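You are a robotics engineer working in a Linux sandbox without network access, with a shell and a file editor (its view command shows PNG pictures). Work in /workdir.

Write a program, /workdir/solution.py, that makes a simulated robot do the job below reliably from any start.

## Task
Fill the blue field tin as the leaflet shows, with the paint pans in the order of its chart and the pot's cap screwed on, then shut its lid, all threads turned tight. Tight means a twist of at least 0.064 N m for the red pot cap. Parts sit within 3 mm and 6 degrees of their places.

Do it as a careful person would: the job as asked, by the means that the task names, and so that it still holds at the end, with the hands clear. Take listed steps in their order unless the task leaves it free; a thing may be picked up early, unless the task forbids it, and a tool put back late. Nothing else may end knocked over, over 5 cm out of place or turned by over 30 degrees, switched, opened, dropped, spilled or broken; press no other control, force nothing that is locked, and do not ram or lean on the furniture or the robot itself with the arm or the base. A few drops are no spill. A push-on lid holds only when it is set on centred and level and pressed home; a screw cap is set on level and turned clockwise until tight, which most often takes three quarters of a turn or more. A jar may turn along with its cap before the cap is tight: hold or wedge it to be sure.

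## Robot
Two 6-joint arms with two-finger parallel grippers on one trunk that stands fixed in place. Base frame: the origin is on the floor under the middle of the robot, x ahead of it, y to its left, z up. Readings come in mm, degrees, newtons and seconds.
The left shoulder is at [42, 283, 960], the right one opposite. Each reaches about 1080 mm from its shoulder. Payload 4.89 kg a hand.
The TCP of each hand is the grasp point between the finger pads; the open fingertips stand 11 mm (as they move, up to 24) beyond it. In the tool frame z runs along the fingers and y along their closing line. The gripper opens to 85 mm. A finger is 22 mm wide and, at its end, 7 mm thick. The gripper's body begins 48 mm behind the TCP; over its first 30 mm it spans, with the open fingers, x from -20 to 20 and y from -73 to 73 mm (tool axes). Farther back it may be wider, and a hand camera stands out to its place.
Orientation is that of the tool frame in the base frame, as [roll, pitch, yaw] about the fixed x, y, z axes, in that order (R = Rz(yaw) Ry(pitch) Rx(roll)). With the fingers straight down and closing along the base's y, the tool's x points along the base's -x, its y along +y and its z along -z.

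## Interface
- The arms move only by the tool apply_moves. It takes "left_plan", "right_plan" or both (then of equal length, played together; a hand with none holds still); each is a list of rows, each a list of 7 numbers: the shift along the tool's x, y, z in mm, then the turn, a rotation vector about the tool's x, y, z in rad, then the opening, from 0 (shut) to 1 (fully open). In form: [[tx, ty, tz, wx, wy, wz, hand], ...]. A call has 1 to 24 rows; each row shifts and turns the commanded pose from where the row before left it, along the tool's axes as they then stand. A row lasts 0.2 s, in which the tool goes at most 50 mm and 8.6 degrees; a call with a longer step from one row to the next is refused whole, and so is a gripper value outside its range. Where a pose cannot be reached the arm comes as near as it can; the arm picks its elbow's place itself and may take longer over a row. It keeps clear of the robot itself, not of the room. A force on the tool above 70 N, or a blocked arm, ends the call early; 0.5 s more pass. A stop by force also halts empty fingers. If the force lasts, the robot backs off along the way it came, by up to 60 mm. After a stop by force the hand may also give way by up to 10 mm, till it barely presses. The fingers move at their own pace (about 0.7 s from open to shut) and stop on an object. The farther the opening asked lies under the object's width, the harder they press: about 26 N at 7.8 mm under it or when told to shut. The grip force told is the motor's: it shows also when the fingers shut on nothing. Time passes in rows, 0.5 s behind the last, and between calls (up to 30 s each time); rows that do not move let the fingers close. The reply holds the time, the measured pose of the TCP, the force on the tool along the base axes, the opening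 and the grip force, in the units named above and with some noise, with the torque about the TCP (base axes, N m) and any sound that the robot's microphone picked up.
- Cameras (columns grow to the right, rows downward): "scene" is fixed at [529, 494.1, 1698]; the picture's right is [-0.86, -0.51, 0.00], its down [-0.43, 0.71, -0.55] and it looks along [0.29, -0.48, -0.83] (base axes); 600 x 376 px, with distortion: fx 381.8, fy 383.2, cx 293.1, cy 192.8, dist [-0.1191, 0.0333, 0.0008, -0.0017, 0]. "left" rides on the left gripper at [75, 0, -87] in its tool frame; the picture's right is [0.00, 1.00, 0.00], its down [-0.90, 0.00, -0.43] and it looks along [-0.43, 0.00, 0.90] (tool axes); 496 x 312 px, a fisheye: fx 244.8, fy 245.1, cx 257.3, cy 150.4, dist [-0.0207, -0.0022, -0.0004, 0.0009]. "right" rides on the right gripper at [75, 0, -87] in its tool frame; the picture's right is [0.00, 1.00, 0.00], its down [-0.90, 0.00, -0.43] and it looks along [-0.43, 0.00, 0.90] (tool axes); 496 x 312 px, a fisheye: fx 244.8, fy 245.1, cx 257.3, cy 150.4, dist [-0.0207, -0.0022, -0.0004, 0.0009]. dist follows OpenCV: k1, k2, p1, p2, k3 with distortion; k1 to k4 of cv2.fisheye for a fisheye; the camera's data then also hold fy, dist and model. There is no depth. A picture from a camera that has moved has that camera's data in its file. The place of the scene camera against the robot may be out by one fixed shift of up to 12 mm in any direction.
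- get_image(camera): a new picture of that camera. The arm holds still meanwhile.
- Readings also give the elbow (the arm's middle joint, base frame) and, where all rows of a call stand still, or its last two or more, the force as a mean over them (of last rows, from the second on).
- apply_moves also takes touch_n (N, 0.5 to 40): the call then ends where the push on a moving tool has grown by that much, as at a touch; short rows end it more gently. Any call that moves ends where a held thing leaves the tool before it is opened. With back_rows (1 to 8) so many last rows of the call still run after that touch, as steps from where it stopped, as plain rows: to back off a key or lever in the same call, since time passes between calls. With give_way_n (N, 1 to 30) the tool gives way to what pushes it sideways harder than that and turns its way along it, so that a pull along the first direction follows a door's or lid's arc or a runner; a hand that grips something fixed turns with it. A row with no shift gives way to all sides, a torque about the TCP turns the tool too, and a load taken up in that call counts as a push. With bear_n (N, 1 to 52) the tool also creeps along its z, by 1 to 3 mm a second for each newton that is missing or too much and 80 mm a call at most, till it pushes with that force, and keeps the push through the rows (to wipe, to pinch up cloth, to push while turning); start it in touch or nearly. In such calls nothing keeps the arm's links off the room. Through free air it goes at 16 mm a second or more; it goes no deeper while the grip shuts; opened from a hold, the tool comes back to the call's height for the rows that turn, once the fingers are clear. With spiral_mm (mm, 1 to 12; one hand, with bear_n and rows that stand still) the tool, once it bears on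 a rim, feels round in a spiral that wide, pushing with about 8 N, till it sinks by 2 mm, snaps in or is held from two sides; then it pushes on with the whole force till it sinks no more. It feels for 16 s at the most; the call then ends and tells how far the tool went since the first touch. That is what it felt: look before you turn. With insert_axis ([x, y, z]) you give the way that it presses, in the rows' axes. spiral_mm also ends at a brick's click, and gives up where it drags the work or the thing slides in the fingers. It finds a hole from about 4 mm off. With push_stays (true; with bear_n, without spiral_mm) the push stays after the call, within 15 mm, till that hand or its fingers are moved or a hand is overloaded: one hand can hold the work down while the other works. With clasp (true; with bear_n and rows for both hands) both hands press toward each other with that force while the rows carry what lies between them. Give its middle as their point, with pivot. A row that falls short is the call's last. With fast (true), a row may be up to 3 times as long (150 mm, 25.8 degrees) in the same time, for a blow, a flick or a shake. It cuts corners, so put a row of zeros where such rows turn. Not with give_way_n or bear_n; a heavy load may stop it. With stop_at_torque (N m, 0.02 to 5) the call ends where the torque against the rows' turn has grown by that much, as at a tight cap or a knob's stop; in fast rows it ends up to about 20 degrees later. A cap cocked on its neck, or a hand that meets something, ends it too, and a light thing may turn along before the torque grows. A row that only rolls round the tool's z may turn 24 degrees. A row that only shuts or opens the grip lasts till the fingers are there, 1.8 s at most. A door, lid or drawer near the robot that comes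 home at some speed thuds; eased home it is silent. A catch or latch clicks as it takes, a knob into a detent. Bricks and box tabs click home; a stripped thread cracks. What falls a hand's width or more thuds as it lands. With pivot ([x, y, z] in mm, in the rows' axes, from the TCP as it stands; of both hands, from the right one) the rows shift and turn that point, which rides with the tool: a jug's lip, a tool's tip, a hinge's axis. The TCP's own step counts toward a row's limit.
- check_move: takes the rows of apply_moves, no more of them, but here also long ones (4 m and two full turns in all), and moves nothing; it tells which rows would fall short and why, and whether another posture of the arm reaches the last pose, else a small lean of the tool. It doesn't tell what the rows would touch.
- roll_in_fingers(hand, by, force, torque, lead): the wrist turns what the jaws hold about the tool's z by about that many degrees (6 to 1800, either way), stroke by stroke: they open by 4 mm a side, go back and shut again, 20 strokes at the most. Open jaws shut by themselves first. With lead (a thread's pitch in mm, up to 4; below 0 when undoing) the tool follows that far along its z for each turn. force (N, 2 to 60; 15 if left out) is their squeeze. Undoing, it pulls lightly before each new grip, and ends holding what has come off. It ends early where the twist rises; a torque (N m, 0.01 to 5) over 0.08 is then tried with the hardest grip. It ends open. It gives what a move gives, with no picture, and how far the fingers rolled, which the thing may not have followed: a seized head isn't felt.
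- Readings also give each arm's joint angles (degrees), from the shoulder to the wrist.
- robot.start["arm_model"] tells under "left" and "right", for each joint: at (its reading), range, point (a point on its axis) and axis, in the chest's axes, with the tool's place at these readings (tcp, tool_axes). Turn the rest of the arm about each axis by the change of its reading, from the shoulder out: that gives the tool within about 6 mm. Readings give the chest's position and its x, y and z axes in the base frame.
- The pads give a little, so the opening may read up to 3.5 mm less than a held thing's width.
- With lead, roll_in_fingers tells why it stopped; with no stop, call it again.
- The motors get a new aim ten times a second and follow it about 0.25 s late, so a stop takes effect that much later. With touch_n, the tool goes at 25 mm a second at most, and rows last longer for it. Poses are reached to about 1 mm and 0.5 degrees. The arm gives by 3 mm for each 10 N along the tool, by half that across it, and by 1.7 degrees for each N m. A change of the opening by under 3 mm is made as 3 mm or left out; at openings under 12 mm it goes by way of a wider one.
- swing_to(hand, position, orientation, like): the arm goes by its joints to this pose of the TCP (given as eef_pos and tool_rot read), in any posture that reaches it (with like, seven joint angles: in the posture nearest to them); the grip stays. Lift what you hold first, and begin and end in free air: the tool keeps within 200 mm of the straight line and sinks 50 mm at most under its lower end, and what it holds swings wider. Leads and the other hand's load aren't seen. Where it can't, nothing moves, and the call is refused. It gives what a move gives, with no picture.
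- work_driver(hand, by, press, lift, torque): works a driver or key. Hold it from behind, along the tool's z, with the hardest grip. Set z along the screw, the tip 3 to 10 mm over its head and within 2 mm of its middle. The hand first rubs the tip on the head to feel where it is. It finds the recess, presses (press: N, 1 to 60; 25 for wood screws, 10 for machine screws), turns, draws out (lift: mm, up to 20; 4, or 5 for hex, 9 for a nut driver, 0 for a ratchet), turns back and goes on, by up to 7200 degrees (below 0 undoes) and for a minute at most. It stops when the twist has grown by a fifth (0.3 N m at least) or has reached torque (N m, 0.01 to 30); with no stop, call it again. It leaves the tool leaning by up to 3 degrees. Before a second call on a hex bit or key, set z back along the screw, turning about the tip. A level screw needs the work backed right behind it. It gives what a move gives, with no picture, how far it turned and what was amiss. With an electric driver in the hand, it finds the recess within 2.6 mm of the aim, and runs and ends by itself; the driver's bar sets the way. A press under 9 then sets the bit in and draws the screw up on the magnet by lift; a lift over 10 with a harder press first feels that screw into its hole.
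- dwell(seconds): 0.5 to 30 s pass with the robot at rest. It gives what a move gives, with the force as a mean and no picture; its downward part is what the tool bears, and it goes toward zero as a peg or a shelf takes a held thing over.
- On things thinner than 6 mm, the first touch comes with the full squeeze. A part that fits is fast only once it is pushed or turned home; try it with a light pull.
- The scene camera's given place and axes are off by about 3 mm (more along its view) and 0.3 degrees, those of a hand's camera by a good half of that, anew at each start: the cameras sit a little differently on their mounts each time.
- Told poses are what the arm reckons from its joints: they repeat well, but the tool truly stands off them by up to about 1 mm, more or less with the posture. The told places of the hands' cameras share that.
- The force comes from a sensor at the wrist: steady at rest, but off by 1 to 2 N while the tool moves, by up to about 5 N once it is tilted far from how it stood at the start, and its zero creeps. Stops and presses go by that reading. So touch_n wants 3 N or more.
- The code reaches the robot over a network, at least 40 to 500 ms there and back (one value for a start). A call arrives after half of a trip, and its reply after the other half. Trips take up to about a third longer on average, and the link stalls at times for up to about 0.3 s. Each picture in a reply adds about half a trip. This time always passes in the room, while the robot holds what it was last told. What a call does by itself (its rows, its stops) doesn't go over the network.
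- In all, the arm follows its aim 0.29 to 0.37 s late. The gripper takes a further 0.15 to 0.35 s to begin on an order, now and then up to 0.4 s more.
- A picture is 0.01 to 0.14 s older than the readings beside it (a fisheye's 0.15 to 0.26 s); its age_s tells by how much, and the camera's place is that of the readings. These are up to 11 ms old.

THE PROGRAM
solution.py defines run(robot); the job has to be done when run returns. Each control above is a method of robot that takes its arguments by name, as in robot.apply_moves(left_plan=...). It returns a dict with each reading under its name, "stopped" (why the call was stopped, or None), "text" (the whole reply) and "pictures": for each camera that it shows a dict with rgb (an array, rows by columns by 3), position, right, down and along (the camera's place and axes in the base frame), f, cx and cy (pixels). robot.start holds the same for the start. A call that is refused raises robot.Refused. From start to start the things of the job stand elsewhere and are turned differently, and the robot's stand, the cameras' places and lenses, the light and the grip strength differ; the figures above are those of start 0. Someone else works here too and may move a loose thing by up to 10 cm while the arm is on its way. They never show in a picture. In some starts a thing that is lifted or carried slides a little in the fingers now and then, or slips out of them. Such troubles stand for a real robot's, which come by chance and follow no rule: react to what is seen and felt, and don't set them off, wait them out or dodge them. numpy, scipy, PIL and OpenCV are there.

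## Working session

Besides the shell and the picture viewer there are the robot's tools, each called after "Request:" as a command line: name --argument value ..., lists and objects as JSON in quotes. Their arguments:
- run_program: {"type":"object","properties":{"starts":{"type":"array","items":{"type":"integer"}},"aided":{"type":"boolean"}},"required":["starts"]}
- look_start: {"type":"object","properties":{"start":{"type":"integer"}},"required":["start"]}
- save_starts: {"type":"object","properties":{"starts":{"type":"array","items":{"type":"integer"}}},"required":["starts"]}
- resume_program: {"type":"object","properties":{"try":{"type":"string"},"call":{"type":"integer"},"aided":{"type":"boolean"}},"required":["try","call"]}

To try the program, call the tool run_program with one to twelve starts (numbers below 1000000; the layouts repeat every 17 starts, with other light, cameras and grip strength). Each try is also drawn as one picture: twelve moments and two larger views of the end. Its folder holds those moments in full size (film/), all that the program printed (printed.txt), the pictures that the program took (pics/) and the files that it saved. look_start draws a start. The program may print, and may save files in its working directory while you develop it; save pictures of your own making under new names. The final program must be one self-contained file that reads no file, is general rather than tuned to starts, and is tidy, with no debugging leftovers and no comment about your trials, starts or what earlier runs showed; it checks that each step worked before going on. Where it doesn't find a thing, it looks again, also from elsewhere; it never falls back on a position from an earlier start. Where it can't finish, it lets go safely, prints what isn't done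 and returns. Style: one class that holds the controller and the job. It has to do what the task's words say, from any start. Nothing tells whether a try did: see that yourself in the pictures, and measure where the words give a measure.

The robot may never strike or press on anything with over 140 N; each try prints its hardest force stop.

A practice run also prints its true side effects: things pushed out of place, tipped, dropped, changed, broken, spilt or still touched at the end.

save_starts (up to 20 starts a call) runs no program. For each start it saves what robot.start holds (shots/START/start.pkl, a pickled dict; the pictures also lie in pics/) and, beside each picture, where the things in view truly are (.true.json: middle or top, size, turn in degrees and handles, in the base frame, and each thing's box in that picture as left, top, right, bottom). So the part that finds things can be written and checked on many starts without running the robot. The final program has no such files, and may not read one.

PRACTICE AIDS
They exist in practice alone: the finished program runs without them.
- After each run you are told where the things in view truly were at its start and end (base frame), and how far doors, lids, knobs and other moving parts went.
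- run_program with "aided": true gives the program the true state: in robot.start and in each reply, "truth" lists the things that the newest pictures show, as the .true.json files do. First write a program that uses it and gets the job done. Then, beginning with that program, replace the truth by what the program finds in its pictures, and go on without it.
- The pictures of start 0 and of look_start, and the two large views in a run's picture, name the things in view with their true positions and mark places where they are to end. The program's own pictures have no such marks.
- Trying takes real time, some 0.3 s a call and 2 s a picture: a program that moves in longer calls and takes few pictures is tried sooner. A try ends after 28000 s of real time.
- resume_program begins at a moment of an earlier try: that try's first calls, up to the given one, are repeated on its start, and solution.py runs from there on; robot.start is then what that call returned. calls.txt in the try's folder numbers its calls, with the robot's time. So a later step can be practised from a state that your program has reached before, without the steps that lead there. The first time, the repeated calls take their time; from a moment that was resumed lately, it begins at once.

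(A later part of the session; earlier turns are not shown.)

Request:
run_program --starts '[171,172,173,174,175,176,177,178,179,180,249,182]'

```text
start 171: the program ran to its end; ended at 1085 s after 566 calls; force stops 0; side effects: none; picture: runs/039_start171/film.png
truly, at the start (base frame, mm): blue field tin middle [788.0, -5.0, 769.0], turned -90.0 degrees; yellow paint pan middle [872.0, -397.0, 756.0], turned 164.0 degrees; orange paint pan middle [866.0, 383.0, 756.0], turned 180.0 degrees; red paint pan middle [885.0, -239.0, 764.0], turned 175.0 degrees; pink paint pan middle [799.0, 273.0, 764.0], turned 2.0 degrees; purple paint pan middle [726.0, 164.0, 764.0], turned -78.0 degrees; blue paint pan middle [731.0, -220.0, 764.0], turned 75.0 degrees; teal paint pan middle [767.0, 344.0, 764.0], turned -84.0 degrees; green paint pan middle [924.0, -215.0, 764.0], turned 89.0 degrees; beige paint pan middle [759.0, 249.0, 764.0], turned -138.0 degrees; brown paint pan middle [826.0, -335.0, 764.0], turned 148.0 degrees; grey paint pan middle [869.0, -321.0, 764.0], turned 4.0 degrees; black paint pan middle [863.0, 269.0, 764.0], turned -20.0 degrees; small wiping sponge middle [787.0, 395.0, 758.0], turned -54.0 degrees; little mixing dish middle [831.0, 188.0, 765.0], turned 125.0 degrees; square water pot middle [925.0, -293.0, 770.0], turned -79.0 degrees
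truly, at the end (base frame, mm): blue field tin middle [792.0, -5.0, 769.0], turned -90.0 degrees; yellow paint pan middle [818.0, 64.0, 768.0], turned -90.0 degrees; orange paint pan middle [818.0, 41.0, 768.0], turned -90.0 degrees; red paint pan middle [818.0, 19.0, 768.0], turned 90.0 degrees; pink paint pan middle [818.0, -4.0, 768.0], turned 90.0 degrees; purple paint pan middle [818.0, -26.0, 768.0], turned -90.0 degrees; blue paint pan middle [818.0, -49.0, 768.0], turned 90.0 degrees; teal paint pan middle [764.0, 64.0, 768.0], turned 90.0 degrees; green paint pan middle [764.0, 41.0, 768.0], turned 91.0 degrees; beige paint pan middle [764.0, 18.0, 768.0], turned -89.0 degrees; brown paint pan middle [764.0, -4.0, 768.0], turned -90.0 degrees; grey paint pan middle [764.0, -27.0, 768.0], turned -90.0 degrees; black paint pan middle [764.0, -49.0, 768.0], turned 90.0 degrees; small wiping sponge middle [761.0, 93.0, 770.0], turned 90.0 degrees; little mixing dish middle [762.0, -92.0, 769.0], turned 36.0 degrees; square water pot middle [820.0, -92.0, 774.0], turned -1.0 degrees
The cap is tight at 0.12 N m.
The tin is filled and shut.

start 172: the program ran to its end; ended at 1028 s after 555 calls; force stops 0; side effects: none; picture: runs/039_start172/film.png
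truly, at the start (base frame, mm): blue field tin middle [738.0, -55.0, 769.0], turned -90.0 degrees; yellow paint pan middle [723.0, -324.0, 764.0], turned 98.0 degrees; orange paint pan middle [670.0, 95.0, 764.0], turned -173.0 degrees; red paint pan middle [876.0, -247.0, 764.0], turned 159.0 degrees; pink paint pan middle [731.0, 106.0, 764.0], turned 130.0 degrees; purple paint pan middle [700.0, 157.0, 764.0], turned 21.0 degrees; blue paint pan middle [675.0, -319.0, 764.0], turned 71.0 degrees; teal paint pan middle [768.0, 197.0, 764.0], turned -75.0 degrees; green paint pan middle [750.0, -450.0, 756.0], turned -55.0 degrees; beige paint pan middle [730.0, 336.0, 756.0], turned 148.0 degrees; brown paint pan middle [799.0, -317.0, 764.0], turned 44.0 degrees; grey paint pan middle [868.0, -343.0, 764.0], turned -138.0 degrees; black paint pan middle [685.0, 281.0, 764.0], turned 152.0 degrees; small wiping sponge middle [803.0, 340.0, 758.0], turned 152.0 degrees; little mixing dish middle [775.0, 275.0, 765.0], turned -90.0 degrees; square water pot middle [828.0, -241.0, 770.0], turned -153.0 degrees
truly, at the end (base frame, mm): blue field tin middle [741.0, -55.0, 769.0], turned -90.0 degrees; yellow paint pan middle [767.0, 14.0, 768.0], turned -90.0 degrees; orange paint pan middle [767.0, -9.0, 768.0], turned -90.0 degrees; red paint pan middle [767.0, -31.0, 768.0], turned 90.0 degrees; pink paint pan middle [767.0, -54.0, 768.0], turned -90.0 degrees; purple paint pan middle [767.0, -76.0, 768.0], turned 90.0 degrees; blue paint pan middle [767.0, -99.0, 768.0], turned 90.0 degrees; teal paint pan middle [713.0, 13.0, 768.0], turned 91.0 degrees; green paint pan middle [713.0, -9.0, 768.0], turned -90.0 degrees; beige paint pan middle [713.0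, -32.0, 768.0], turned -90.0 degrees; brown paint pan middle [713.0, -54.0, 768.0], turned 90.0 degrees; grey paint pan middle [713.0, -77.0, 768.0], turned -90.0 degrees; black paint pan middle [713.0, -99.0, 768.0], turned -90.0 degrees; small wiping sponge middle [710.0, 44.0, 770.0], turned -90.0 degrees; little mixing dish middle [712.0, -142.0, 769.0], turned -1.0 degrees; square water pot middle [769.0, -142.0, 774.0], turned 179.0 degrees
The cap is tight at 0.14 N m.
The tin is filled and shut.

start 173: the program ran to its end; ended at 1392 s after 631 calls; force stops 0; side effects: none; picture: runs/039_start173/film.png
truly, at the start (base frame, mm): blue field tin middle [788.0, 45.0, 769.0], turned -90.0 degrees; yellow paint pan middle [814.0, -115.0, 764.0], turned -81.0 degrees; orange paint pan middle [753.0, 335.0, 764.0], turned 39.0 degrees; red paint pan middle [718.0, -275.0, 764.0], turned 69.0 degrees; pink paint pan middle [830.0, 443.0, 756.0], turned 74.0 degrees; purple paint pan middle [812.0, 198.0, 764.0], turned -23.0 degrees; teal paint pan middle [779.0, 268.0, 764.0], turned 106.0 degrees; green paint pan middle [929.0, -353.0, 756.0], turned 76.0 degrees; beige paint pan middle [729.0, 236.0, 764.0], turned 171.0 degrees; brown paint pan middle [880.0, -203.0, 764.0], turned 78.0 degrees; grey paint pan middle [866.0, -292.0, 764.0], turned -132.0 degrees; black paint pan middle [865.0, 268.0, 764.0], turned -74.0 degrees; small wiping sponge middle [800.0, 362.0, 766.0], turned 35.0 degrees; little mixing dish middle [741.0, 431.0, 761.0], turned 40.0 degrees; square water pot middle [785.0, -322.0, 770.0], turned -84.0 degrees; blue water brush middle [902.0, 285.0, 769.0], turned 180.0 degrees
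truly, at the end (base frame, mm): blue field tin middle [792.0, 44.0, 769.0], turned -90.0 degrees; yellow paint pan middle [817.0, 113.0, 768.0], turned -89.0 degrees; orange paint pan middle [818.0, 90.0, 768.0], turned -90.0 degrees; red paint pan middle [818.0, 68.0, 768.0], turned 90.0 degrees; pink paint pan middle [818.0, 45.0, 768.0], turned -90.0 degrees; purple paint pan middle [818.0, 22.0, 768.0], turned -89.0 degrees; blue paint pan middle [818.0, 0.0, 768.0], turned -89.0 degrees; teal paint pan middle [764.0, 112.0, 768.0], turned -90.0 degrees; green paint pan middle [764.0, 90.0, 768.0], turned 91.0 degrees; beige paint pan middle [764.0, 67.0, 768.0], turned -90.0 degrees; brown paint pan middle [764.0, 45.0, 768.0], turned 90.0 degrees; grey paint pan middle [764.0, 22.0, 768.0], turned -89.0 degrees; black paint pan middle [764.0, -1.0, 768.0], turned 90.0 degrees; small wiping sponge middle [759.0, 142.0, 770.0], turned 90.0 degrees; little mixing dish middle [762.0, -44.0, 769.0], turned 134.0 degrees; square water pot middle [820.0, -43.0, 774.0], turned 179.0 degrees
Trying again: the paint pan 6 is not where it was.
The cap is tight at 0.12 N m.
Trying again: the fingers did not shut well on the brush.
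The tin is filled and shut.

start 174: the program ran to its end; ended at 1024 s after 549 calls; force stops 0; side effects: none; picture: runs/039_start174/film.png
truly, at the start (base frame, mm): blue field tin middle [738.0, -55.0, 769.0], turned -90.0 degrees; yellow paint pan middle [783.0, -436.0, 760.0], turned 71.0 degrees; orange paint pan middle [785.0, 93.0, 764.0], turned 75.0 degrees; red paint pan middle [865.0, -308.0, 764.0], turned 142.0 degrees; pink paint pan middle [688.0, 234.0, 764.0], turned 177.0 degrees; purple paint pan middle [673.0, 88.0, 764.0], turned -99.0 degrees; blue paint pan middle [814.0, -365.0, 764.0], turned 110.0 degrees; teal paint pan middle [799.0, 145.0, 764.0], turned 52.0 degrees; green paint pan middle [743.0, -328.0, 764.0], turned -176.0 degrees; beige paint pan middle [741.0, 204.0, 764.0], turned -71.0 degrees; brown paint pan middle [879.0, -364.0, 764.0], turned 31.0 degrees; grey paint pan middle [714.0, -217.0, 764.0], turned 39.0 degrees; black paint pan middle [795.0, 291.0, 764.0], turned 122.0 degrees; small wiping sponge middle [810.0, 200.0, 766.0], turned -149.0 degrees; little mixing dish middle [680.0, 343.0, 757.0], turned 177.0 degrees; square water pot middle [794.0, -287.0, 770.0], turned 28.0 degrees
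truly, at the end (base frame, mm): blue field tin middle [742.0, -55.0, 769.0], turned -90.0 degrees; yellow paint pan middle [768.0, 14.0, 768.0], turned 90.0 degrees; orange paint pan middle [768.0, -9.0, 768.0], turned -90.0 degrees; red paint pan middle [768.0, -31.0, 768.0], turned 90.0 degrees; pink paint pan middle [768.0, -54.0, 768.0], turned 90.0 degrees; purple paint pan middle [768.0, -76.0, 768.0], turned -90.0 degrees; blue paint pan middle [768.0, -99.0, 768.0], turned 90.0 degrees; teal paint pan middle [714.0, 14.0, 768.0], turned -90.0 degrees; green paint pan middle [714.0, -9.0, 768.0], turned -90.0 degrees; beige paint pan middle [714.0, -32.0, 768.0], turned 90.0 degrees; brown paint pan middle [714.0, -54.0, 768.0], turned 90.0 degrees; grey paint pan middle [714.0, -77.0, 768.0], turned 90.0 degrees; black paint pan middle [714.0, -99.0, 768.0], turned -90.0 degrees; small wiping sponge middle [710.0, 44.0, 770.0], turned -90.0 degrees; little mixing dish middle [712.0, -142.0, 769.0], turned 146.0 degrees; square water pot middle [770.0, -142.0, 774.0], turned -91.0 degrees
truly, parts that move: field tin lid turns from 0 (shut) to 118 (open) degrees: 118 at the start, 118 to 118 on the way, 118 at the end
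The cap is tight at 0.13 N m.
The tin is filled and shut.

start 175: the program ran to its end; ended at 1055 s after 564 calls; force stops 0; side effects: none; picture: runs/039_start175/film.png
truly, at the start (base frame, mm): blue field tin middle [788.0, 95.0, 769.0], turned -90.0 degrees; yellow paint pan middle [754.0, -299.0, 756.0], turned -136.0 degrees; orange paint pan middle [728.0, 377.0, 764.0], turned 28.0 degrees; red paint pan middle [872.0, -195.0, 764.0], turned -34.0 degrees; pink paint pan middle [862.0, 305.0, 764.0], turned 28.0 degrees; purple paint pan middle [813.0, 299.0, 764.0], turned 9.0 degrees; blue paint pan middle [890.0, -81.0, 764.0], turned 92.0 degrees; teal paint pan middle [802.0, 349.0, 764.0], turned -5.0 degrees; green paint pan middle [926.0, -163.0, 764.0], turned -92.0 degrees; beige paint pan middle [757.0, 312.0, 764.0], turned -90.0 degrees; brown paint pan middle [876.0, -137.0, 764.0], turned 30.0 degrees; grey paint pan middle [800.0, -163.0, 764.0], turned 167.0 degrees; black paint pan middle [864.0, 493.0, 756.0], turned 146.0 degrees; small wiping sponge middle [756.0, 450.0, 766.0], turned -65.0 degrees; little mixing dish middle [825.0, 425.0, 765.0], turned -90.0 degrees; square water pot middle [892.0, -245.0, 770.0], turned 10.0 degrees
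truly, at the end (base frame, mm): blue field tin middle [792.0, 95.0, 769.0], turned -90.0 degrees; yellow paint pan middle [818.0, 164.0, 768.0], turned 90.0 degrees; orange paint pan middle [818.0, 141.0, 768.0], turned 91.0 degrees; red paint pan middle [818.0, 119.0, 768.0], turned 90.0 degrees; pink paint pan middle [818.0, 96.0, 768.0], turned 91.0 degrees; purple paint pan middle [818.0, 73.0, 768.0], turned -90.0 degrees; blue paint pan middle [818.0, 51.0, 768.0], turned 91.0 degrees; teal paint pan middle [764.0, 164.0, 768.0], turned -90.0 degrees; green paint pan middle [764.0, 141.0, 768.0], turned -89.0 degrees; beige paint pan middle [763.0, 118.0, 768.0], turned 90.0 degrees; brown paint pan middle [764.0, 96.0, 768.0], turned 91.0 degrees; grey paint pan middle [764.0, 74.0, 768.0], turned 90.0 degrees; black paint pan middle [764.0, 51.0, 768.0], turned -90.0 degrees; small wiping sponge middle [761.0, 193.0, 770.0], turned 90.0 degrees; little mixing dish middle [762.0, 8.0, 769.0], turned 3.0 degrees; square water pot middle [820.0, 8.0, 774.0], turned -91.0 degrees
The cap is tight at 0.13 N m.
The tin is filled and shut.

start 176: the program ran to its end; ended at 1962 s after 828 calls; force stops 0; side effects: none; picture: runs/039_start176/film.png
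truly, at the start (base frame, mm): blue field tin middle [738.0, 45.0, 769.0], turned -90.0 degrees; yellow paint pan middle [867.0, -109.0, 764.0], turned 47.0 degrees; orange paint pan middle [679.0, 322.0, 764.0], turned -123.0 degrees; pink paint pan middle [668.0, 211.0, 764.0], turned 17.0 degrees; purple paint pan middle [725.0, 391.0, 764.0], turned 96.0 degrees; blue paint pan middle [733.0, -343.0, 756.0], turned -6.0 degrees; teal paint pan middle [803.0, 309.0, 764.0], turned -177.0 degrees; green paint pan middle [791.0, -353.0, 756.0], turned 75.0 degrees; beige paint pan middle [733.0, 209.0, 764.0], turned 14.0 degrees; brown paint pan middle [879.0, -221.0, 764.0], turned 61.0 degrees; grey paint pan middle [818.0, -129.0, 764.0], turned -15.0 degrees; black paint pan middle [807.0, 230.0, 764.0], turned 45.0 degrees; small wiping sponge middle [811.0, 433.0, 758.0], turned -56.0 degrees; little mixing dish middle [798.0, 373.0, 765.0], turned -55.0 degrees; square water pot middle [677.0, -342.0, 766.0], turned 141.0 degrees; blue water brush middle [852.0, 285.0, 769.0], turned 180.0 degrees
truly, at the end (base frame, mm): blue field tin middle [743.0, 46.0, 769.0], turned -90.0 degrees; yellow paint pan middle [769.0, 114.0, 768.0], turned -90.0 degrees; orange paint pan middle [769.0, 91.0, 768.0], turned 90.0 degrees; red paint pan middle [769.0, 69.0, 768.0], turned 90.0 degrees; pink paint pan middle [769.0, 46.0, 768.0], turned 90.0 degrees; purple paint pan middle [769.0, 24.0, 768.0], turned 90.0 degrees; blue paint pan middle [769.0, 2.0, 768.0], turned -91.0 degrees; teal paint pan middle [715.0, 114.0, 768.0], turned 90.0 degrees; green paint pan middle [715.0, 92.0, 768.0], turned -90.0 degrees; beige paint pan middle [715.0, 69.0, 768.0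], turned 90.0 degrees; brown paint pan middle [715.0, 47.0, 768.0], turned -90.0 degrees; grey paint pan middle [715.0, 24.0, 768.0], turned -90.0 degrees; black paint pan middle [715.0, 1.0, 768.0], turned -90.0 degrees; small wiping sponge middle [713.0, 144.0, 770.0], turned 90.0 degrees; little mixing dish middle [712.0, -41.0, 769.0], turned -150.0 degrees; square water pot middle [770.0, -42.0, 774.0], turned 88.0 degrees
truly, parts that move: field tin lid turns from 0 (shut) to 118 (open) degrees: 118 at the start, 118 to 118 on the way, 118 at the end
The cap is tight at 0.16 N m.
Trying again: the cap cannot be taken where it lies.
Giving up: the cap could not be put in.
Not done: the cap is not in its place; the brush is not in its place; the lid is not shut.

start 177: the program ran to its end; ended at 1106 s after 579 calls; force stops 0; side effects: none; picture: runs/039_start177/film.png
truly, at the start (base frame, mm): blue field tin middle [788.0, -105.0, 769.0], turned -90.0 degrees; yellow paint pan middle [877.0, -425.0, 764.0], turned -45.0 degrees; orange paint pan middle [794.0, 199.0, 764.0], turned 167.0 degrees; red paint pan middle [933.0, -392.0, 764.0], turned -42.0 degrees; pink paint pan middle [787.0, 151.0, 764.0], turned -134.0 degrees; purple paint pan middle [733.0, 178.0, 764.0], turned 22.0 degrees; blue paint pan middle [762.0, -264.0, 764.0], turned 117.0 degrees; teal paint pan middle [721.0, 126.0, 764.0], turned -77.0 degrees; green paint pan middle [779.0, -316.0, 764.0], turned 155.0 degrees; beige paint pan middle [838.0, 203.0, 764.0], turned 56.0 degrees; brown paint pan middle [913.0, -259.0, 764.0], turned -33.0 degrees; grey paint pan middle [863.0, -489.0, 760.0], turned 7.0 degrees; black paint pan middle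 [813.0, 71.0, 764.0], turned 89.0 degrees; small wiping sponge middle [730.0, 250.0, 766.0], turned -11.0 degrees; little mixing dish middle [898.0, 292.0, 757.0], turned -180.0 degrees; square water pot middle [921.0, -323.0, 770.0], turned -86.0 degrees
truly, at the end (base frame, mm): blue field tin middle [793.0, -104.0, 769.0], turned -90.0 degrees; yellow paint pan middle [819.0, -35.0, 768.0], turned -90.0 degrees; orange paint pan middle [819.0, -59.0, 768.0], turned -90.0 degrees; red paint pan middle [819.0, -81.0, 768.0], turned -89.0 degrees; pink paint pan middle [819.0, -103.0, 768.0], turned -90.0 degrees; purple paint pan middle [819.0, -126.0, 768.0], turned 90.0 degrees; blue paint pan middle [819.0, -149.0, 768.0], turned -90.0 degrees; teal paint pan middle [765.0, -36.0, 768.0], turned 90.0 degrees; green paint pan middle [765.0, -58.0, 768.0], turned 90.0 degrees; beige paint pan middle [765.0, -81.0, 768.0], turned -90.0 degrees; brown paint pan middle [765.0, -103.0, 768.0], turned -90.0 degrees; grey paint pan middle [765.0, -126.0, 768.0], turned 90.0 degrees; black paint pan middle [765.0, -149.0, 768.0], turned 90.0 degrees; small wiping sponge middle [761.0, -6.0, 770.0], turned -90.0 degrees; little mixing dish middle [763.0, -192.0, 769.0], turned 165.0 degrees; square water pot middle [821.0, -191.0, 774.0], turned 179.0 degrees
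The cap is tight at 0.14 N m.
The tin is filled and shut.

start 178: the program ran to its end; ended at 1344 s after 633 calls; force stops 0; side effects: none; picture: runs/039_start178/film.png
truly, at the start (base frame, mm): blue field tin middle [688.0, -5.0, 769.0], turned -90.0 degrees; yellow paint pan middle [687.0, -217.0, 764.0], turned -15.0 degrees; orange paint pan middle [657.0, 264.0, 764.0], turned -90.0 degrees; red paint pan middle [827.0, -288.0, 764.0], turned -83.0 degrees; pink paint pan middle [748.0, 336.0, 764.0], turned 126.0 degrees; purple paint pan middle [693.0, 185.0, 764.0], turned -13.0 degrees; blue paint pan middle [848.0, -139.0, 761.0], turned 153.0 degrees; teal paint pan middle [643.0, 178.0, 764.0], turned 113.0 degrees; green paint pan middle [762.0, -225.0, 764.0], turned -137.0 degrees; beige paint pan middle [735.0, 158.0, 764.0], turned 109.0 degrees; brown paint pan middle [626.0, -159.0, 764.0], turned 147.0 degrees; grey paint pan middle [708.0, -386.0, 756.0], turned -93.0 degrees; black paint pan middle [672.0, 379.0, 760.0], turned -67.0 degrees; small wiping sponge middle [623.0, 319.0, 766.0], turned -42.0 degrees; little mixing dish middle [804.0, 373.0, 762.0], turned 3.0 degrees; square water pot middle [811.0, -348.0, 770.0], turned -132.0 degrees
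truly, at the end (base frame, mm): blue field tin middle [692.0, -5.0, 769.0], turned -90.0 degrees; yellow paint pan middle [718.0, 64.0, 768.0], turned -90.0 degrees; orange paint pan middle [718.0, 41.0, 768.0], turned 91.0 degrees; red paint pan middle [718.0, 19.0, 768.0], turned -90.0 degrees; pink paint pan middle [718.0, -4.0, 768.0], turned 90.0 degrees; purple paint pan middle [718.0, -27.0, 768.0], turned 90.0 degrees; blue paint pan middle [718.0, -49.0, 768.0], turned -90.0 degrees; teal paint pan middle [664.0, 63.0, 768.0], turned -90.0 degrees; green paint pan middle [664.0, 41.0, 768.0], turned 91.0 degrees; beige paint pan middle [664.0, 18.0, 768.0], turned 90.0 degrees; brown paint pan middle [664.0, -4.0, 768.0], turned 90.0 degrees; grey paint pan middle [664.0, -27.0, 768.0], turned -90.0 degrees; black paint pan middle [664.0, -50.0, 768.0], turned -90.0 degrees; small wiping sponge middle [660.0, 94.0, 770.0], turned -90.0 degrees; little mixing dish middle [662.0, -93.0, 769.0], turned -130.0 degrees; square water pot middle [720.0, -92.0, 774.0], turned -1.0 degrees
The cap is tight at 0.14 N m.
The tin is filled and shut.

start 179: the program ran to its end; ended at 979 s after 555 calls; force stops 0; side effects: none; picture: runs/039_start179/film.png
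truly, at the start (base frame, mm): blue field tin middle [738.0, -105.0, 769.0], turned -90.0 degrees; yellow paint pan middle [840.0, -465.0, 764.0], turned -26.0 degrees; orange paint pan middle [829.0, 280.0, 756.0], turned -86.0 degrees; red paint pan middle [685.0, -257.0, 764.0], turned -105.0 degrees; pink paint pan middle [684.0, 162.0, 764.0], turned -109.0 degrees; purple paint pan middle [668.0, 53.0, 764.0], turned 151.0 degrees; blue paint pan middle [722.0, -439.0, 764.0], turned 113.0 degrees; teal paint pan middle [808.0, 143.0, 764.0], turned -67.0 degrees; green paint pan middle [769.0, -495.0, 756.0], turned 36.0 degrees; beige paint pan middle [741.0, 167.0, 764.0], turned -27.0 degrees; brown paint pan middle [829.0, -271.0, 764.0], turned 39.0 degrees; grey paint pan middle [792.0, -320.0, 764.0], turned 14.0 degrees; black paint pan middle [816.0, 76.0, 764.0], turned 85.0 degrees; small wiping sponge middle [677.0, 207.0, 766.0], turned 5.0 degrees; little mixing dish middle [744.0, 233.0, 765.0], turned -38.0 degrees; square water pot middle [873.0, -339.0, 770.0], turned -63.0 degrees
truly, at the end (base frame, mm): blue field tin middle [741.0, -106.0, 769.0], turned -90.0 degrees; yellow paint pan middle [767.0, -37.0, 768.0], turned 90.0 degrees; orange paint pan middle [767.0, -60.0, 768.0], turned 91.0 degrees; red paint pan middle [767.0, -82.0, 768.0], turned 90.0 degrees; pink paint pan middle [767.0, -105.0, 768.0], turned -90.0 degrees; purple paint pan middle [767.0, -127.0, 768.0], turned 91.0 degrees; blue paint pan middle [767.0, -150.0, 768.0], turned -90.0 degrees; teal paint pan middle [713.0, -37.0, 768.0], turned -90.0 degrees; green paint pan middle [713.0, -60.0, 768.0], turned 91.0 degrees; beige paint pan middle [713.0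, -83.0, 768.0], turned 90.0 degrees; brown paint pan middle [713.0, -105.0, 768.0], turned 90.0 degrees; grey paint pan middle [713.0, -128.0, 768.0], turned 90.0 degrees; black paint pan middle [713.0, -150.0, 768.0], turned 90.0 degrees; small wiping sponge middle [709.0, -8.0, 770.0], turned 90.0 degrees; little mixing dish middle [711.0, -193.0, 769.0], turned -130.0 degrees; square water pot middle [769.0, -193.0, 774.0], turned -1.0 degrees
Trying again: the left hand did not get through: stopped in row 8 (left hand): the held thing left the tool; the commanded pose is now the measured one.
The cap is tight at 0.12 N m.
The tin is filled and shut.

start 180: the program ran to its end; ended at 1161 s after 643 calls; force stops 0; side effects: none; picture: runs/039_start180/film.png
truly, at the start (base frame, mm): blue field tin middle [738.0, -105.0, 769.0], turned -90.0 degrees; yellow paint pan middle [667.0, -293.0, 764.0], turned -161.0 degrees; orange paint pan middle [707.0, 164.0, 764.0], turned -90.0 degrees; red paint pan middle [830.0, -241.0, 764.0], turned -105.0 degrees; pink paint pan middle [820.0, 109.0, 764.0], turned -172.0 degrees; purple paint pan middle [679.0, 232.0, 764.0], turned -35.0 degrees; blue paint pan middle [762.0, -367.0, 764.0], turned -111.0 degrees; teal paint pan middle [688.0, 73.0, 764.0], turned 25.0 degrees; green paint pan middle [670.0, -469.0, 764.0], turned -44.0 degrees; beige paint pan middle [751.0, 111.0, 764.0], turned -84.0 degrees; brown paint pan middle [825.0, -350.0, 764.0], turned -20.0 degrees; grey paint pan middle [704.0, -416.0, 764.0], turned -130.0 degrees; black paint pan middle [775.0, 60.0, 764.0], turned -90.0 degrees; small wiping sponge middle [727.0, 241.0, 766.0], turned 148.0 degrees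; little mixing dish middle [816.0, 259.0, 765.0], turned -62.0 degrees; square water pot middle [785.0, -489.0, 767.0], turned -128.0 degrees
truly, at the end (base frame, mm): blue field tin middle [742.0, -105.0, 769.0], turned -90.0 degrees; yellow paint pan middle [768.0, -36.0, 768.0], turned 91.0 degrees; orange paint pan middle [768.0, -59.0, 768.0], turned 90.0 degrees; red paint pan middle [768.0, -81.0, 768.0], turned 90.0 degrees; pink paint pan middle [768.0, -104.0, 768.0], turned 90.0 degrees; purple paint pan middle [768.0, -126.0, 768.0], turned -90.0 degrees; blue paint pan middle [768.0, -149.0, 768.0], turned 90.0 degrees; teal paint pan middle [714.0, -36.0, 768.0], turned 90.0 degrees; green paint pan middle [714.0, -59.0, 768.0], turned 90.0 degrees; beige paint pan middle [714.0, -82.0, 768.0], turned -90.0 degrees; brown paint pan middle [714.0, -103.0, 768.0], turned 90.0 degrees; grey paint pan middle [714.0, -126.0, 768.0], turned 91.0 degrees; black paint pan middle [714.0, -148.0, 768.0], turned 90.0 degrees; small wiping sponge middle [711.0, -7.0, 770.0], turned 90.0 degrees; little mixing dish middle [712.0, -192.0, 769.0], turned 30.0 degrees; square water pot middle [770.0, -192.0, 774.0], turned -1.0 degrees
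Trying again: the right hand did not get through: stopped in row 14 (right hand): the held thing left the tool; the commanded pose is now the measured one.
The cap is tight at 0.13 N m.
The tin is filled and shut.

start 249: the program ran to its end; ended at 1437 s after 673 calls; force stops 0; side effects: none; picture: runs/039_start249/film.png
truly, at the start (base frame, mm): blue field tin middle [863.0, -15.0, 769.0], turned 89.0 degrees; yellow paint pan middle [782.0, -230.0, 764.0], turned -30.0 degrees; orange paint pan middle [721.0, 222.0, 764.0], turned 147.0 degrees; red paint pan middle [732.0, -273.0, 764.0], turned 21.0 degrees; pink paint pan middle [721.0, 334.0, 764.0], turned 15.0 degrees; purple paint pan middle [820.0, 238.0, 764.0], turned -103.0 degrees; blue paint pan middle [874.0, -165.0, 764.0], turned -67.0 degrees; teal paint pan middle [734.0, 383.0, 756.0], turned -136.0 degrees; green paint pan middle [821.0, -345.0, 764.0], turned 124.0 degrees; beige paint pan middle [766.0, 311.0, 764.0], turned -148.0 degrees; brown paint pan middle [794.0, -162.0, 764.0], turned 106.0 degrees; grey paint pan middle [722.0, -395.0, 756.0], turned 48.0 degrees; black paint pan middle [760.0, 200.0, 764.0], turned -177.0 degrees; small wiping sponge middle [882.0, 392.0, 758.0], turned -52.0 degrees; little mixing dish middle [822.0, 346.0, 765.0], turned 56.0 degrees; square water pot middle [781.0, -290.0, 770.0], turned -85.0 degrees
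truly, at the end (base frame, mm): blue field tin middle [829.0, -15.0, 769.0], turned 89.0 degrees; yellow paint pan middle [802.0, -83.0, 768.0], turned 89.0 degrees; orange paint pan middle [803.0, -61.0, 768.0], turned -91.0 degrees; red paint pan middle [803.0, -38.0, 768.0], turned 89.0 degrees; pink paint pan middle [803.0, -16.0, 768.0], turned 89.0 degrees; purple paint pan middle [804.0, 7.0, 768.0], turned 89.0 degrees; blue paint pan middle [804.0, 29.0, 768.0], turned 89.0 degrees; teal paint pan middle [856.0, -84.0, 768.0], turned -91.0 degrees; green paint pan middle [857.0, -61.0, 768.0], turned 89.0 degrees; beige paint pan middle [857.0, -39.0, 768.0], turned -91.0 degrees; brown paint pan middle [857.0, -16.0, 768.0], turned -91.0 degrees; grey paint pan middle [858.0, 6.0, 768.0], turned 89.0 degrees; black paint pan middle [858.0, 29.0, 768.0], turned -91.0 degrees; small wiping sponge middle [858.0, -114.0, 770.0], turned -91.0 degrees; little mixing dish middle [861.0, 71.0, 769.0], turned 142.0 degrees; square water pot middle [802.0, 73.0, 774.0], turned -2.0 degrees
Trying again: the left hand has no free way.
The cap is tight at 0.13 N m.
The tin is filled and shut.

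start 182: the program ran to its end; ended at 1151 s after 615 calls; force stops 0; side effects: none; picture: runs/039_start182/film.png
truly, at the start (base frame, mm): blue field tin middle [788.0, 95.0, 769.0], turned -90.0 degrees; yellow paint pan middle [724.0, -126.0, 764.0], turned 28.0 degrees; orange paint pan middle [847.0, 377.0, 764.0], turned 149.0 degrees; red paint pan middle [836.0, -169.0, 764.0], turned -177.0 degrees; pink paint pan middle [904.0, 461.0, 764.0], turned 83.0 degrees; purple paint pan middle [757.0, 260.0, 764.0], turned -90.0 degrees; blue paint pan middle [934.0, -160.0, 764.0], turned -175.0 degrees; teal paint pan middle [801.0, 491.0, 756.0], turned 168.0 degrees; green paint pan middle [842.0, -304.0, 756.0], turned 73.0 degrees; beige paint pan middle [754.0, 360.0, 764.0], turned 82.0 degrees; brown paint pan middle [843.0, -226.0, 764.0], turned 156.0 degrees; grey paint pan middle [896.0, -79.0, 764.0], turned -175.0 degrees; black paint pan middle [812.0, 264.0, 764.0], turned -74.0 degrees; small wiping sponge middle [743.0, 312.0, 766.0], turned 43.0 degrees; little mixing dish middle [853.0, 495.0, 757.0], turned -90.0 degrees; square water pot middle [722.0, -230.0, 770.0], turned -36.0 degrees
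truly, at the end (base frame, mm): blue field tin middle [792.0, 95.0, 769.0], turned -90.0 degrees; yellow paint pan middle [818.0, 164.0, 768.0], turned -90.0 degrees; orange paint pan middle [818.0, 141.0, 768.0], turned -90.0 degrees; red paint pan middle [818.0, 119.0, 768.0], turned -90.0 degrees; pink paint pan middle [818.0, 96.0, 768.0], turned -90.0 degrees; purple paint pan middle [818.0, 73.0, 768.0], turned -90.0 degrees; blue paint pan middle [817.0, 51.0, 768.0], turned -91.0 degrees; teal paint pan middle [764.0, 163.0, 768.0], turned 90.0 degrees; green paint pan middle [764.0, 142.0, 768.0], turned -90.0 degrees; beige paint pan middle [764.0, 118.0, 768.0], turned 90.0 degrees; brown paint pan middle [763.0, 96.0, 768.0], turned 90.0 degrees; grey paint pan middle [763.0, 74.0, 768.0], turned 89.0 degrees; black paint pan middle [763.0, 51.0, 768.0], turned 90.0 degrees; small wiping sponge middle [761.0, 194.0, 770.0], turned 90.0 degrees; little mixing dish middle [761.0, 8.0, 769.0], turned -121.0 degrees; square water pot middle [819.0, 8.0, 774.0], turned 88.0 degrees
Trying again: the paint pan 10 is not where it was.
The cap is tight at 0.12 N m.
The tin is filled and shut.
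```

```bash
cd /workdir; ls runs/039_start176/pics | grep png | sort -n | tail -75 | tr '\n' ' '; tail -3 runs/039_start176/calls.txt
```

```text
682_right.png 686_right.png 688_right.png 692_right.png 694_right.png 696_right.png 698_right.png 700_right.png 702_right.png 704_right.png 707_left.png 709_left.png 711_left.png 713_left.png 715_left.png 717_left.png 726_right.png 728_right.png 730_right.png 739_left.png 742_right.png 744_right.png 748_right.png 750_right.png 752_right.png 754_right.png 756_right.png 758_right.png 760_right.png 763_left.png 765_left.png 767_left.png 769_left.png 771_left.png 773_left.png 775_left.png 778_left.png 780_left.png 783_right.png 785_right.png 787_right.png 789_right.png 792_left.png 800_right.png 802_right.png 804_right.png 806_right.png 808_right.png 811_right.png 820_left.png 822_left.png 824_left.png 826_left.png 828_left.png 830_left.png 833_right.png 835_right.png 837_right.png 839_right.png 841_right.png 843_right.png 845_right.png 848_right.png 850_right.png 852_right.png 855_left.png 857_left.png 859_left.png 861_left.png 863_left.png 865_left.png 873_right.png 875_right.png 877_right.png 888_left.png 826 1956.2 s get_image
827 1960.5 s apply_moves
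828 1962.1 s apply_moves
```

View /workdir/runs/039_start176/film.png

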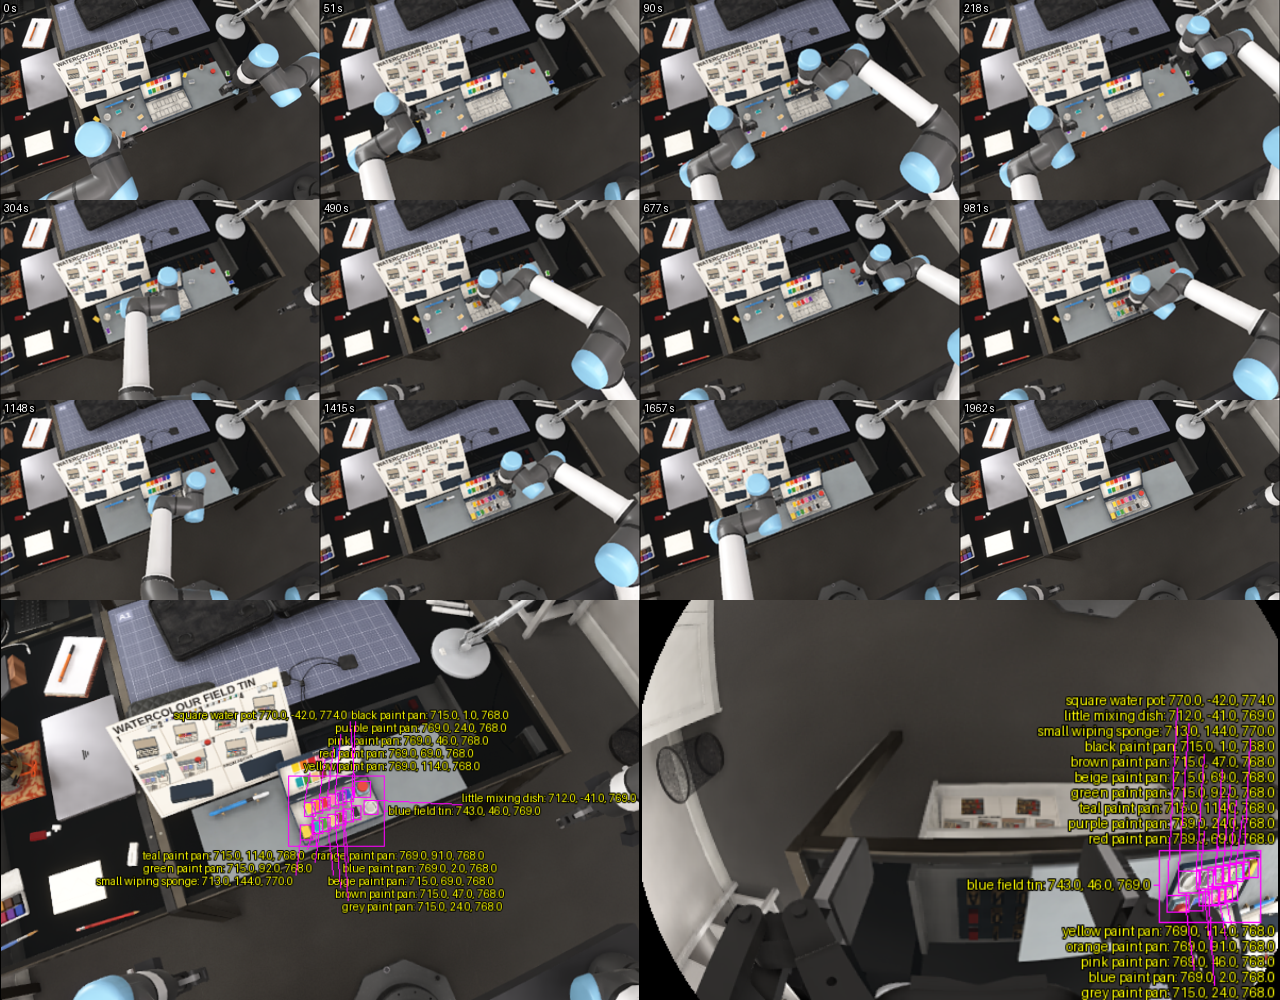

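View /workdir/runs/039_start174/film.png

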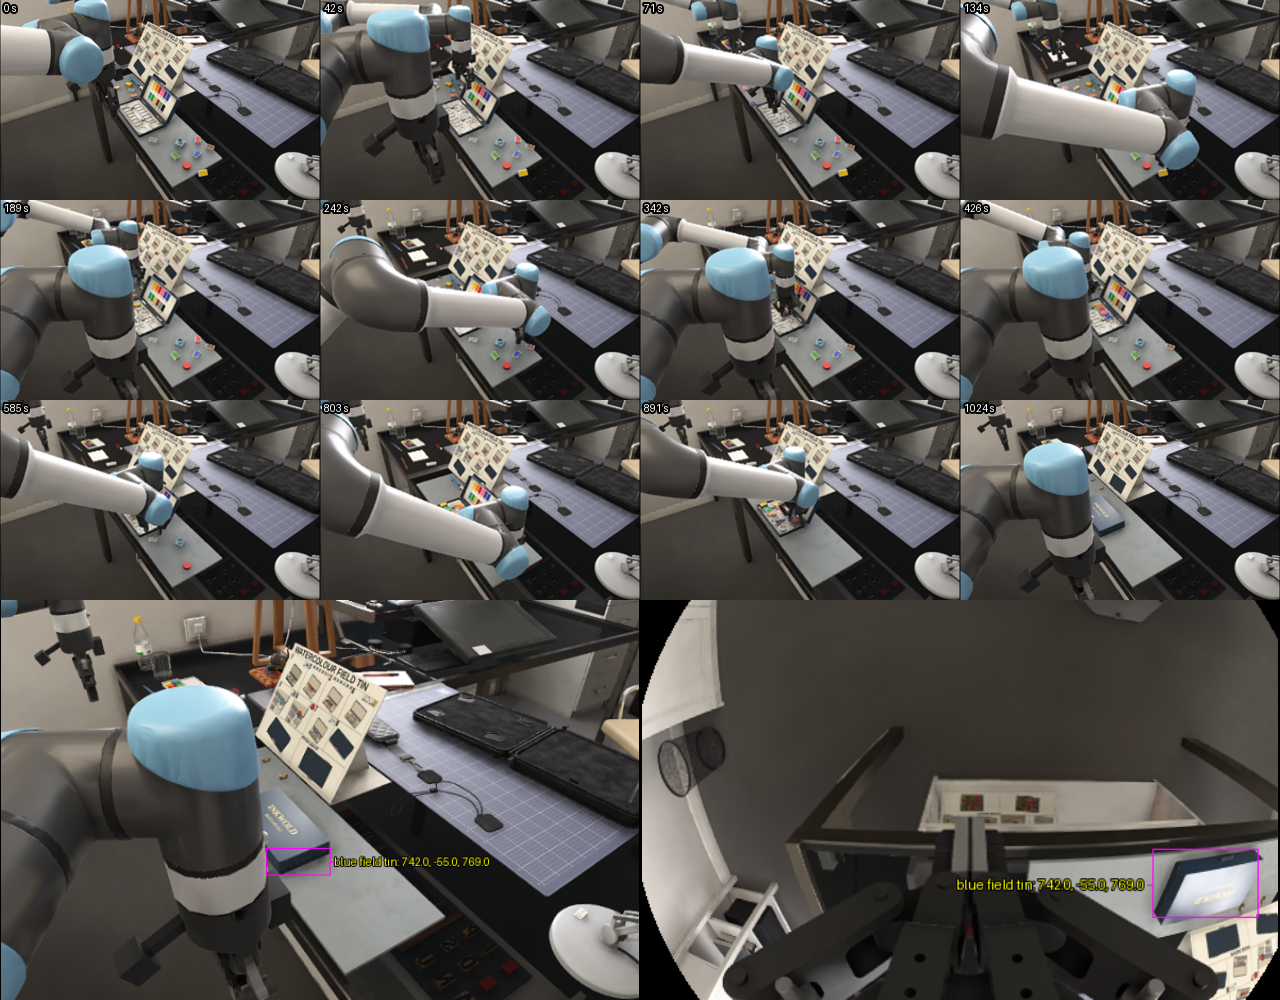

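```bash
cd /workdir; ls runs/039_start176/pics | grep png | sort -n | tail -100 | head -26 | tr '\n' ' '; cat runs/039_start176/pics/682_right.json; python - <<'E'
import glob,cv2,numpy as np,re
r='runs/039_start176'
ps=sorted(glob.glob(r+'/pics/*.png'),key=lambda p:int(p.split('/')[-1].split('_')[0]))
ps=[p for p in ps if 625<int(p.split('/')[-1].split('_')[0])<700]
A=[]
for p in ps[-16:]:
    im=cv2.imread(p); cv2.putText(im,p.split('/')[-1],(5,24),0,.8,(0,255,255),2); A.append(im)
while len(A)%4: A.append(A[0]*0)
cv2.imwrite('pics/a3.png',np.vstack([np.hstack(A[i:i+4]) for i in range(0,len(A),4)]))
E
```

```text
529_left.png 531_left.png 534_left.png 540_left.png 542_left.png 560_left.png 562_left.png 565_left.png 571_left.png 573_left.png 585_left.png 587_left.png 591_right.png 593_right.png 596_right.png 603_right.png 605_right.png 617_right.png 619_right.png 622_right.png 629_right.png 631_right.png 675_right.png 677_right.png 680_right.png 682_right.png {"position": [745.7, 28.8, 952.4], "right": [0.9438, 0.3305, -0.0043], "down": [0.3004, -0.8523, 0.4282], "along": [0.1378, -0.4053, -0.9037], "f": 244.8, "cx": 257.3, "cy": 150.4, "fy": 245.1, "dist": [-0.0207, -0.0022, -0.0004, 0.0009], "model": "fisheye", "age_s": 0.228}
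```

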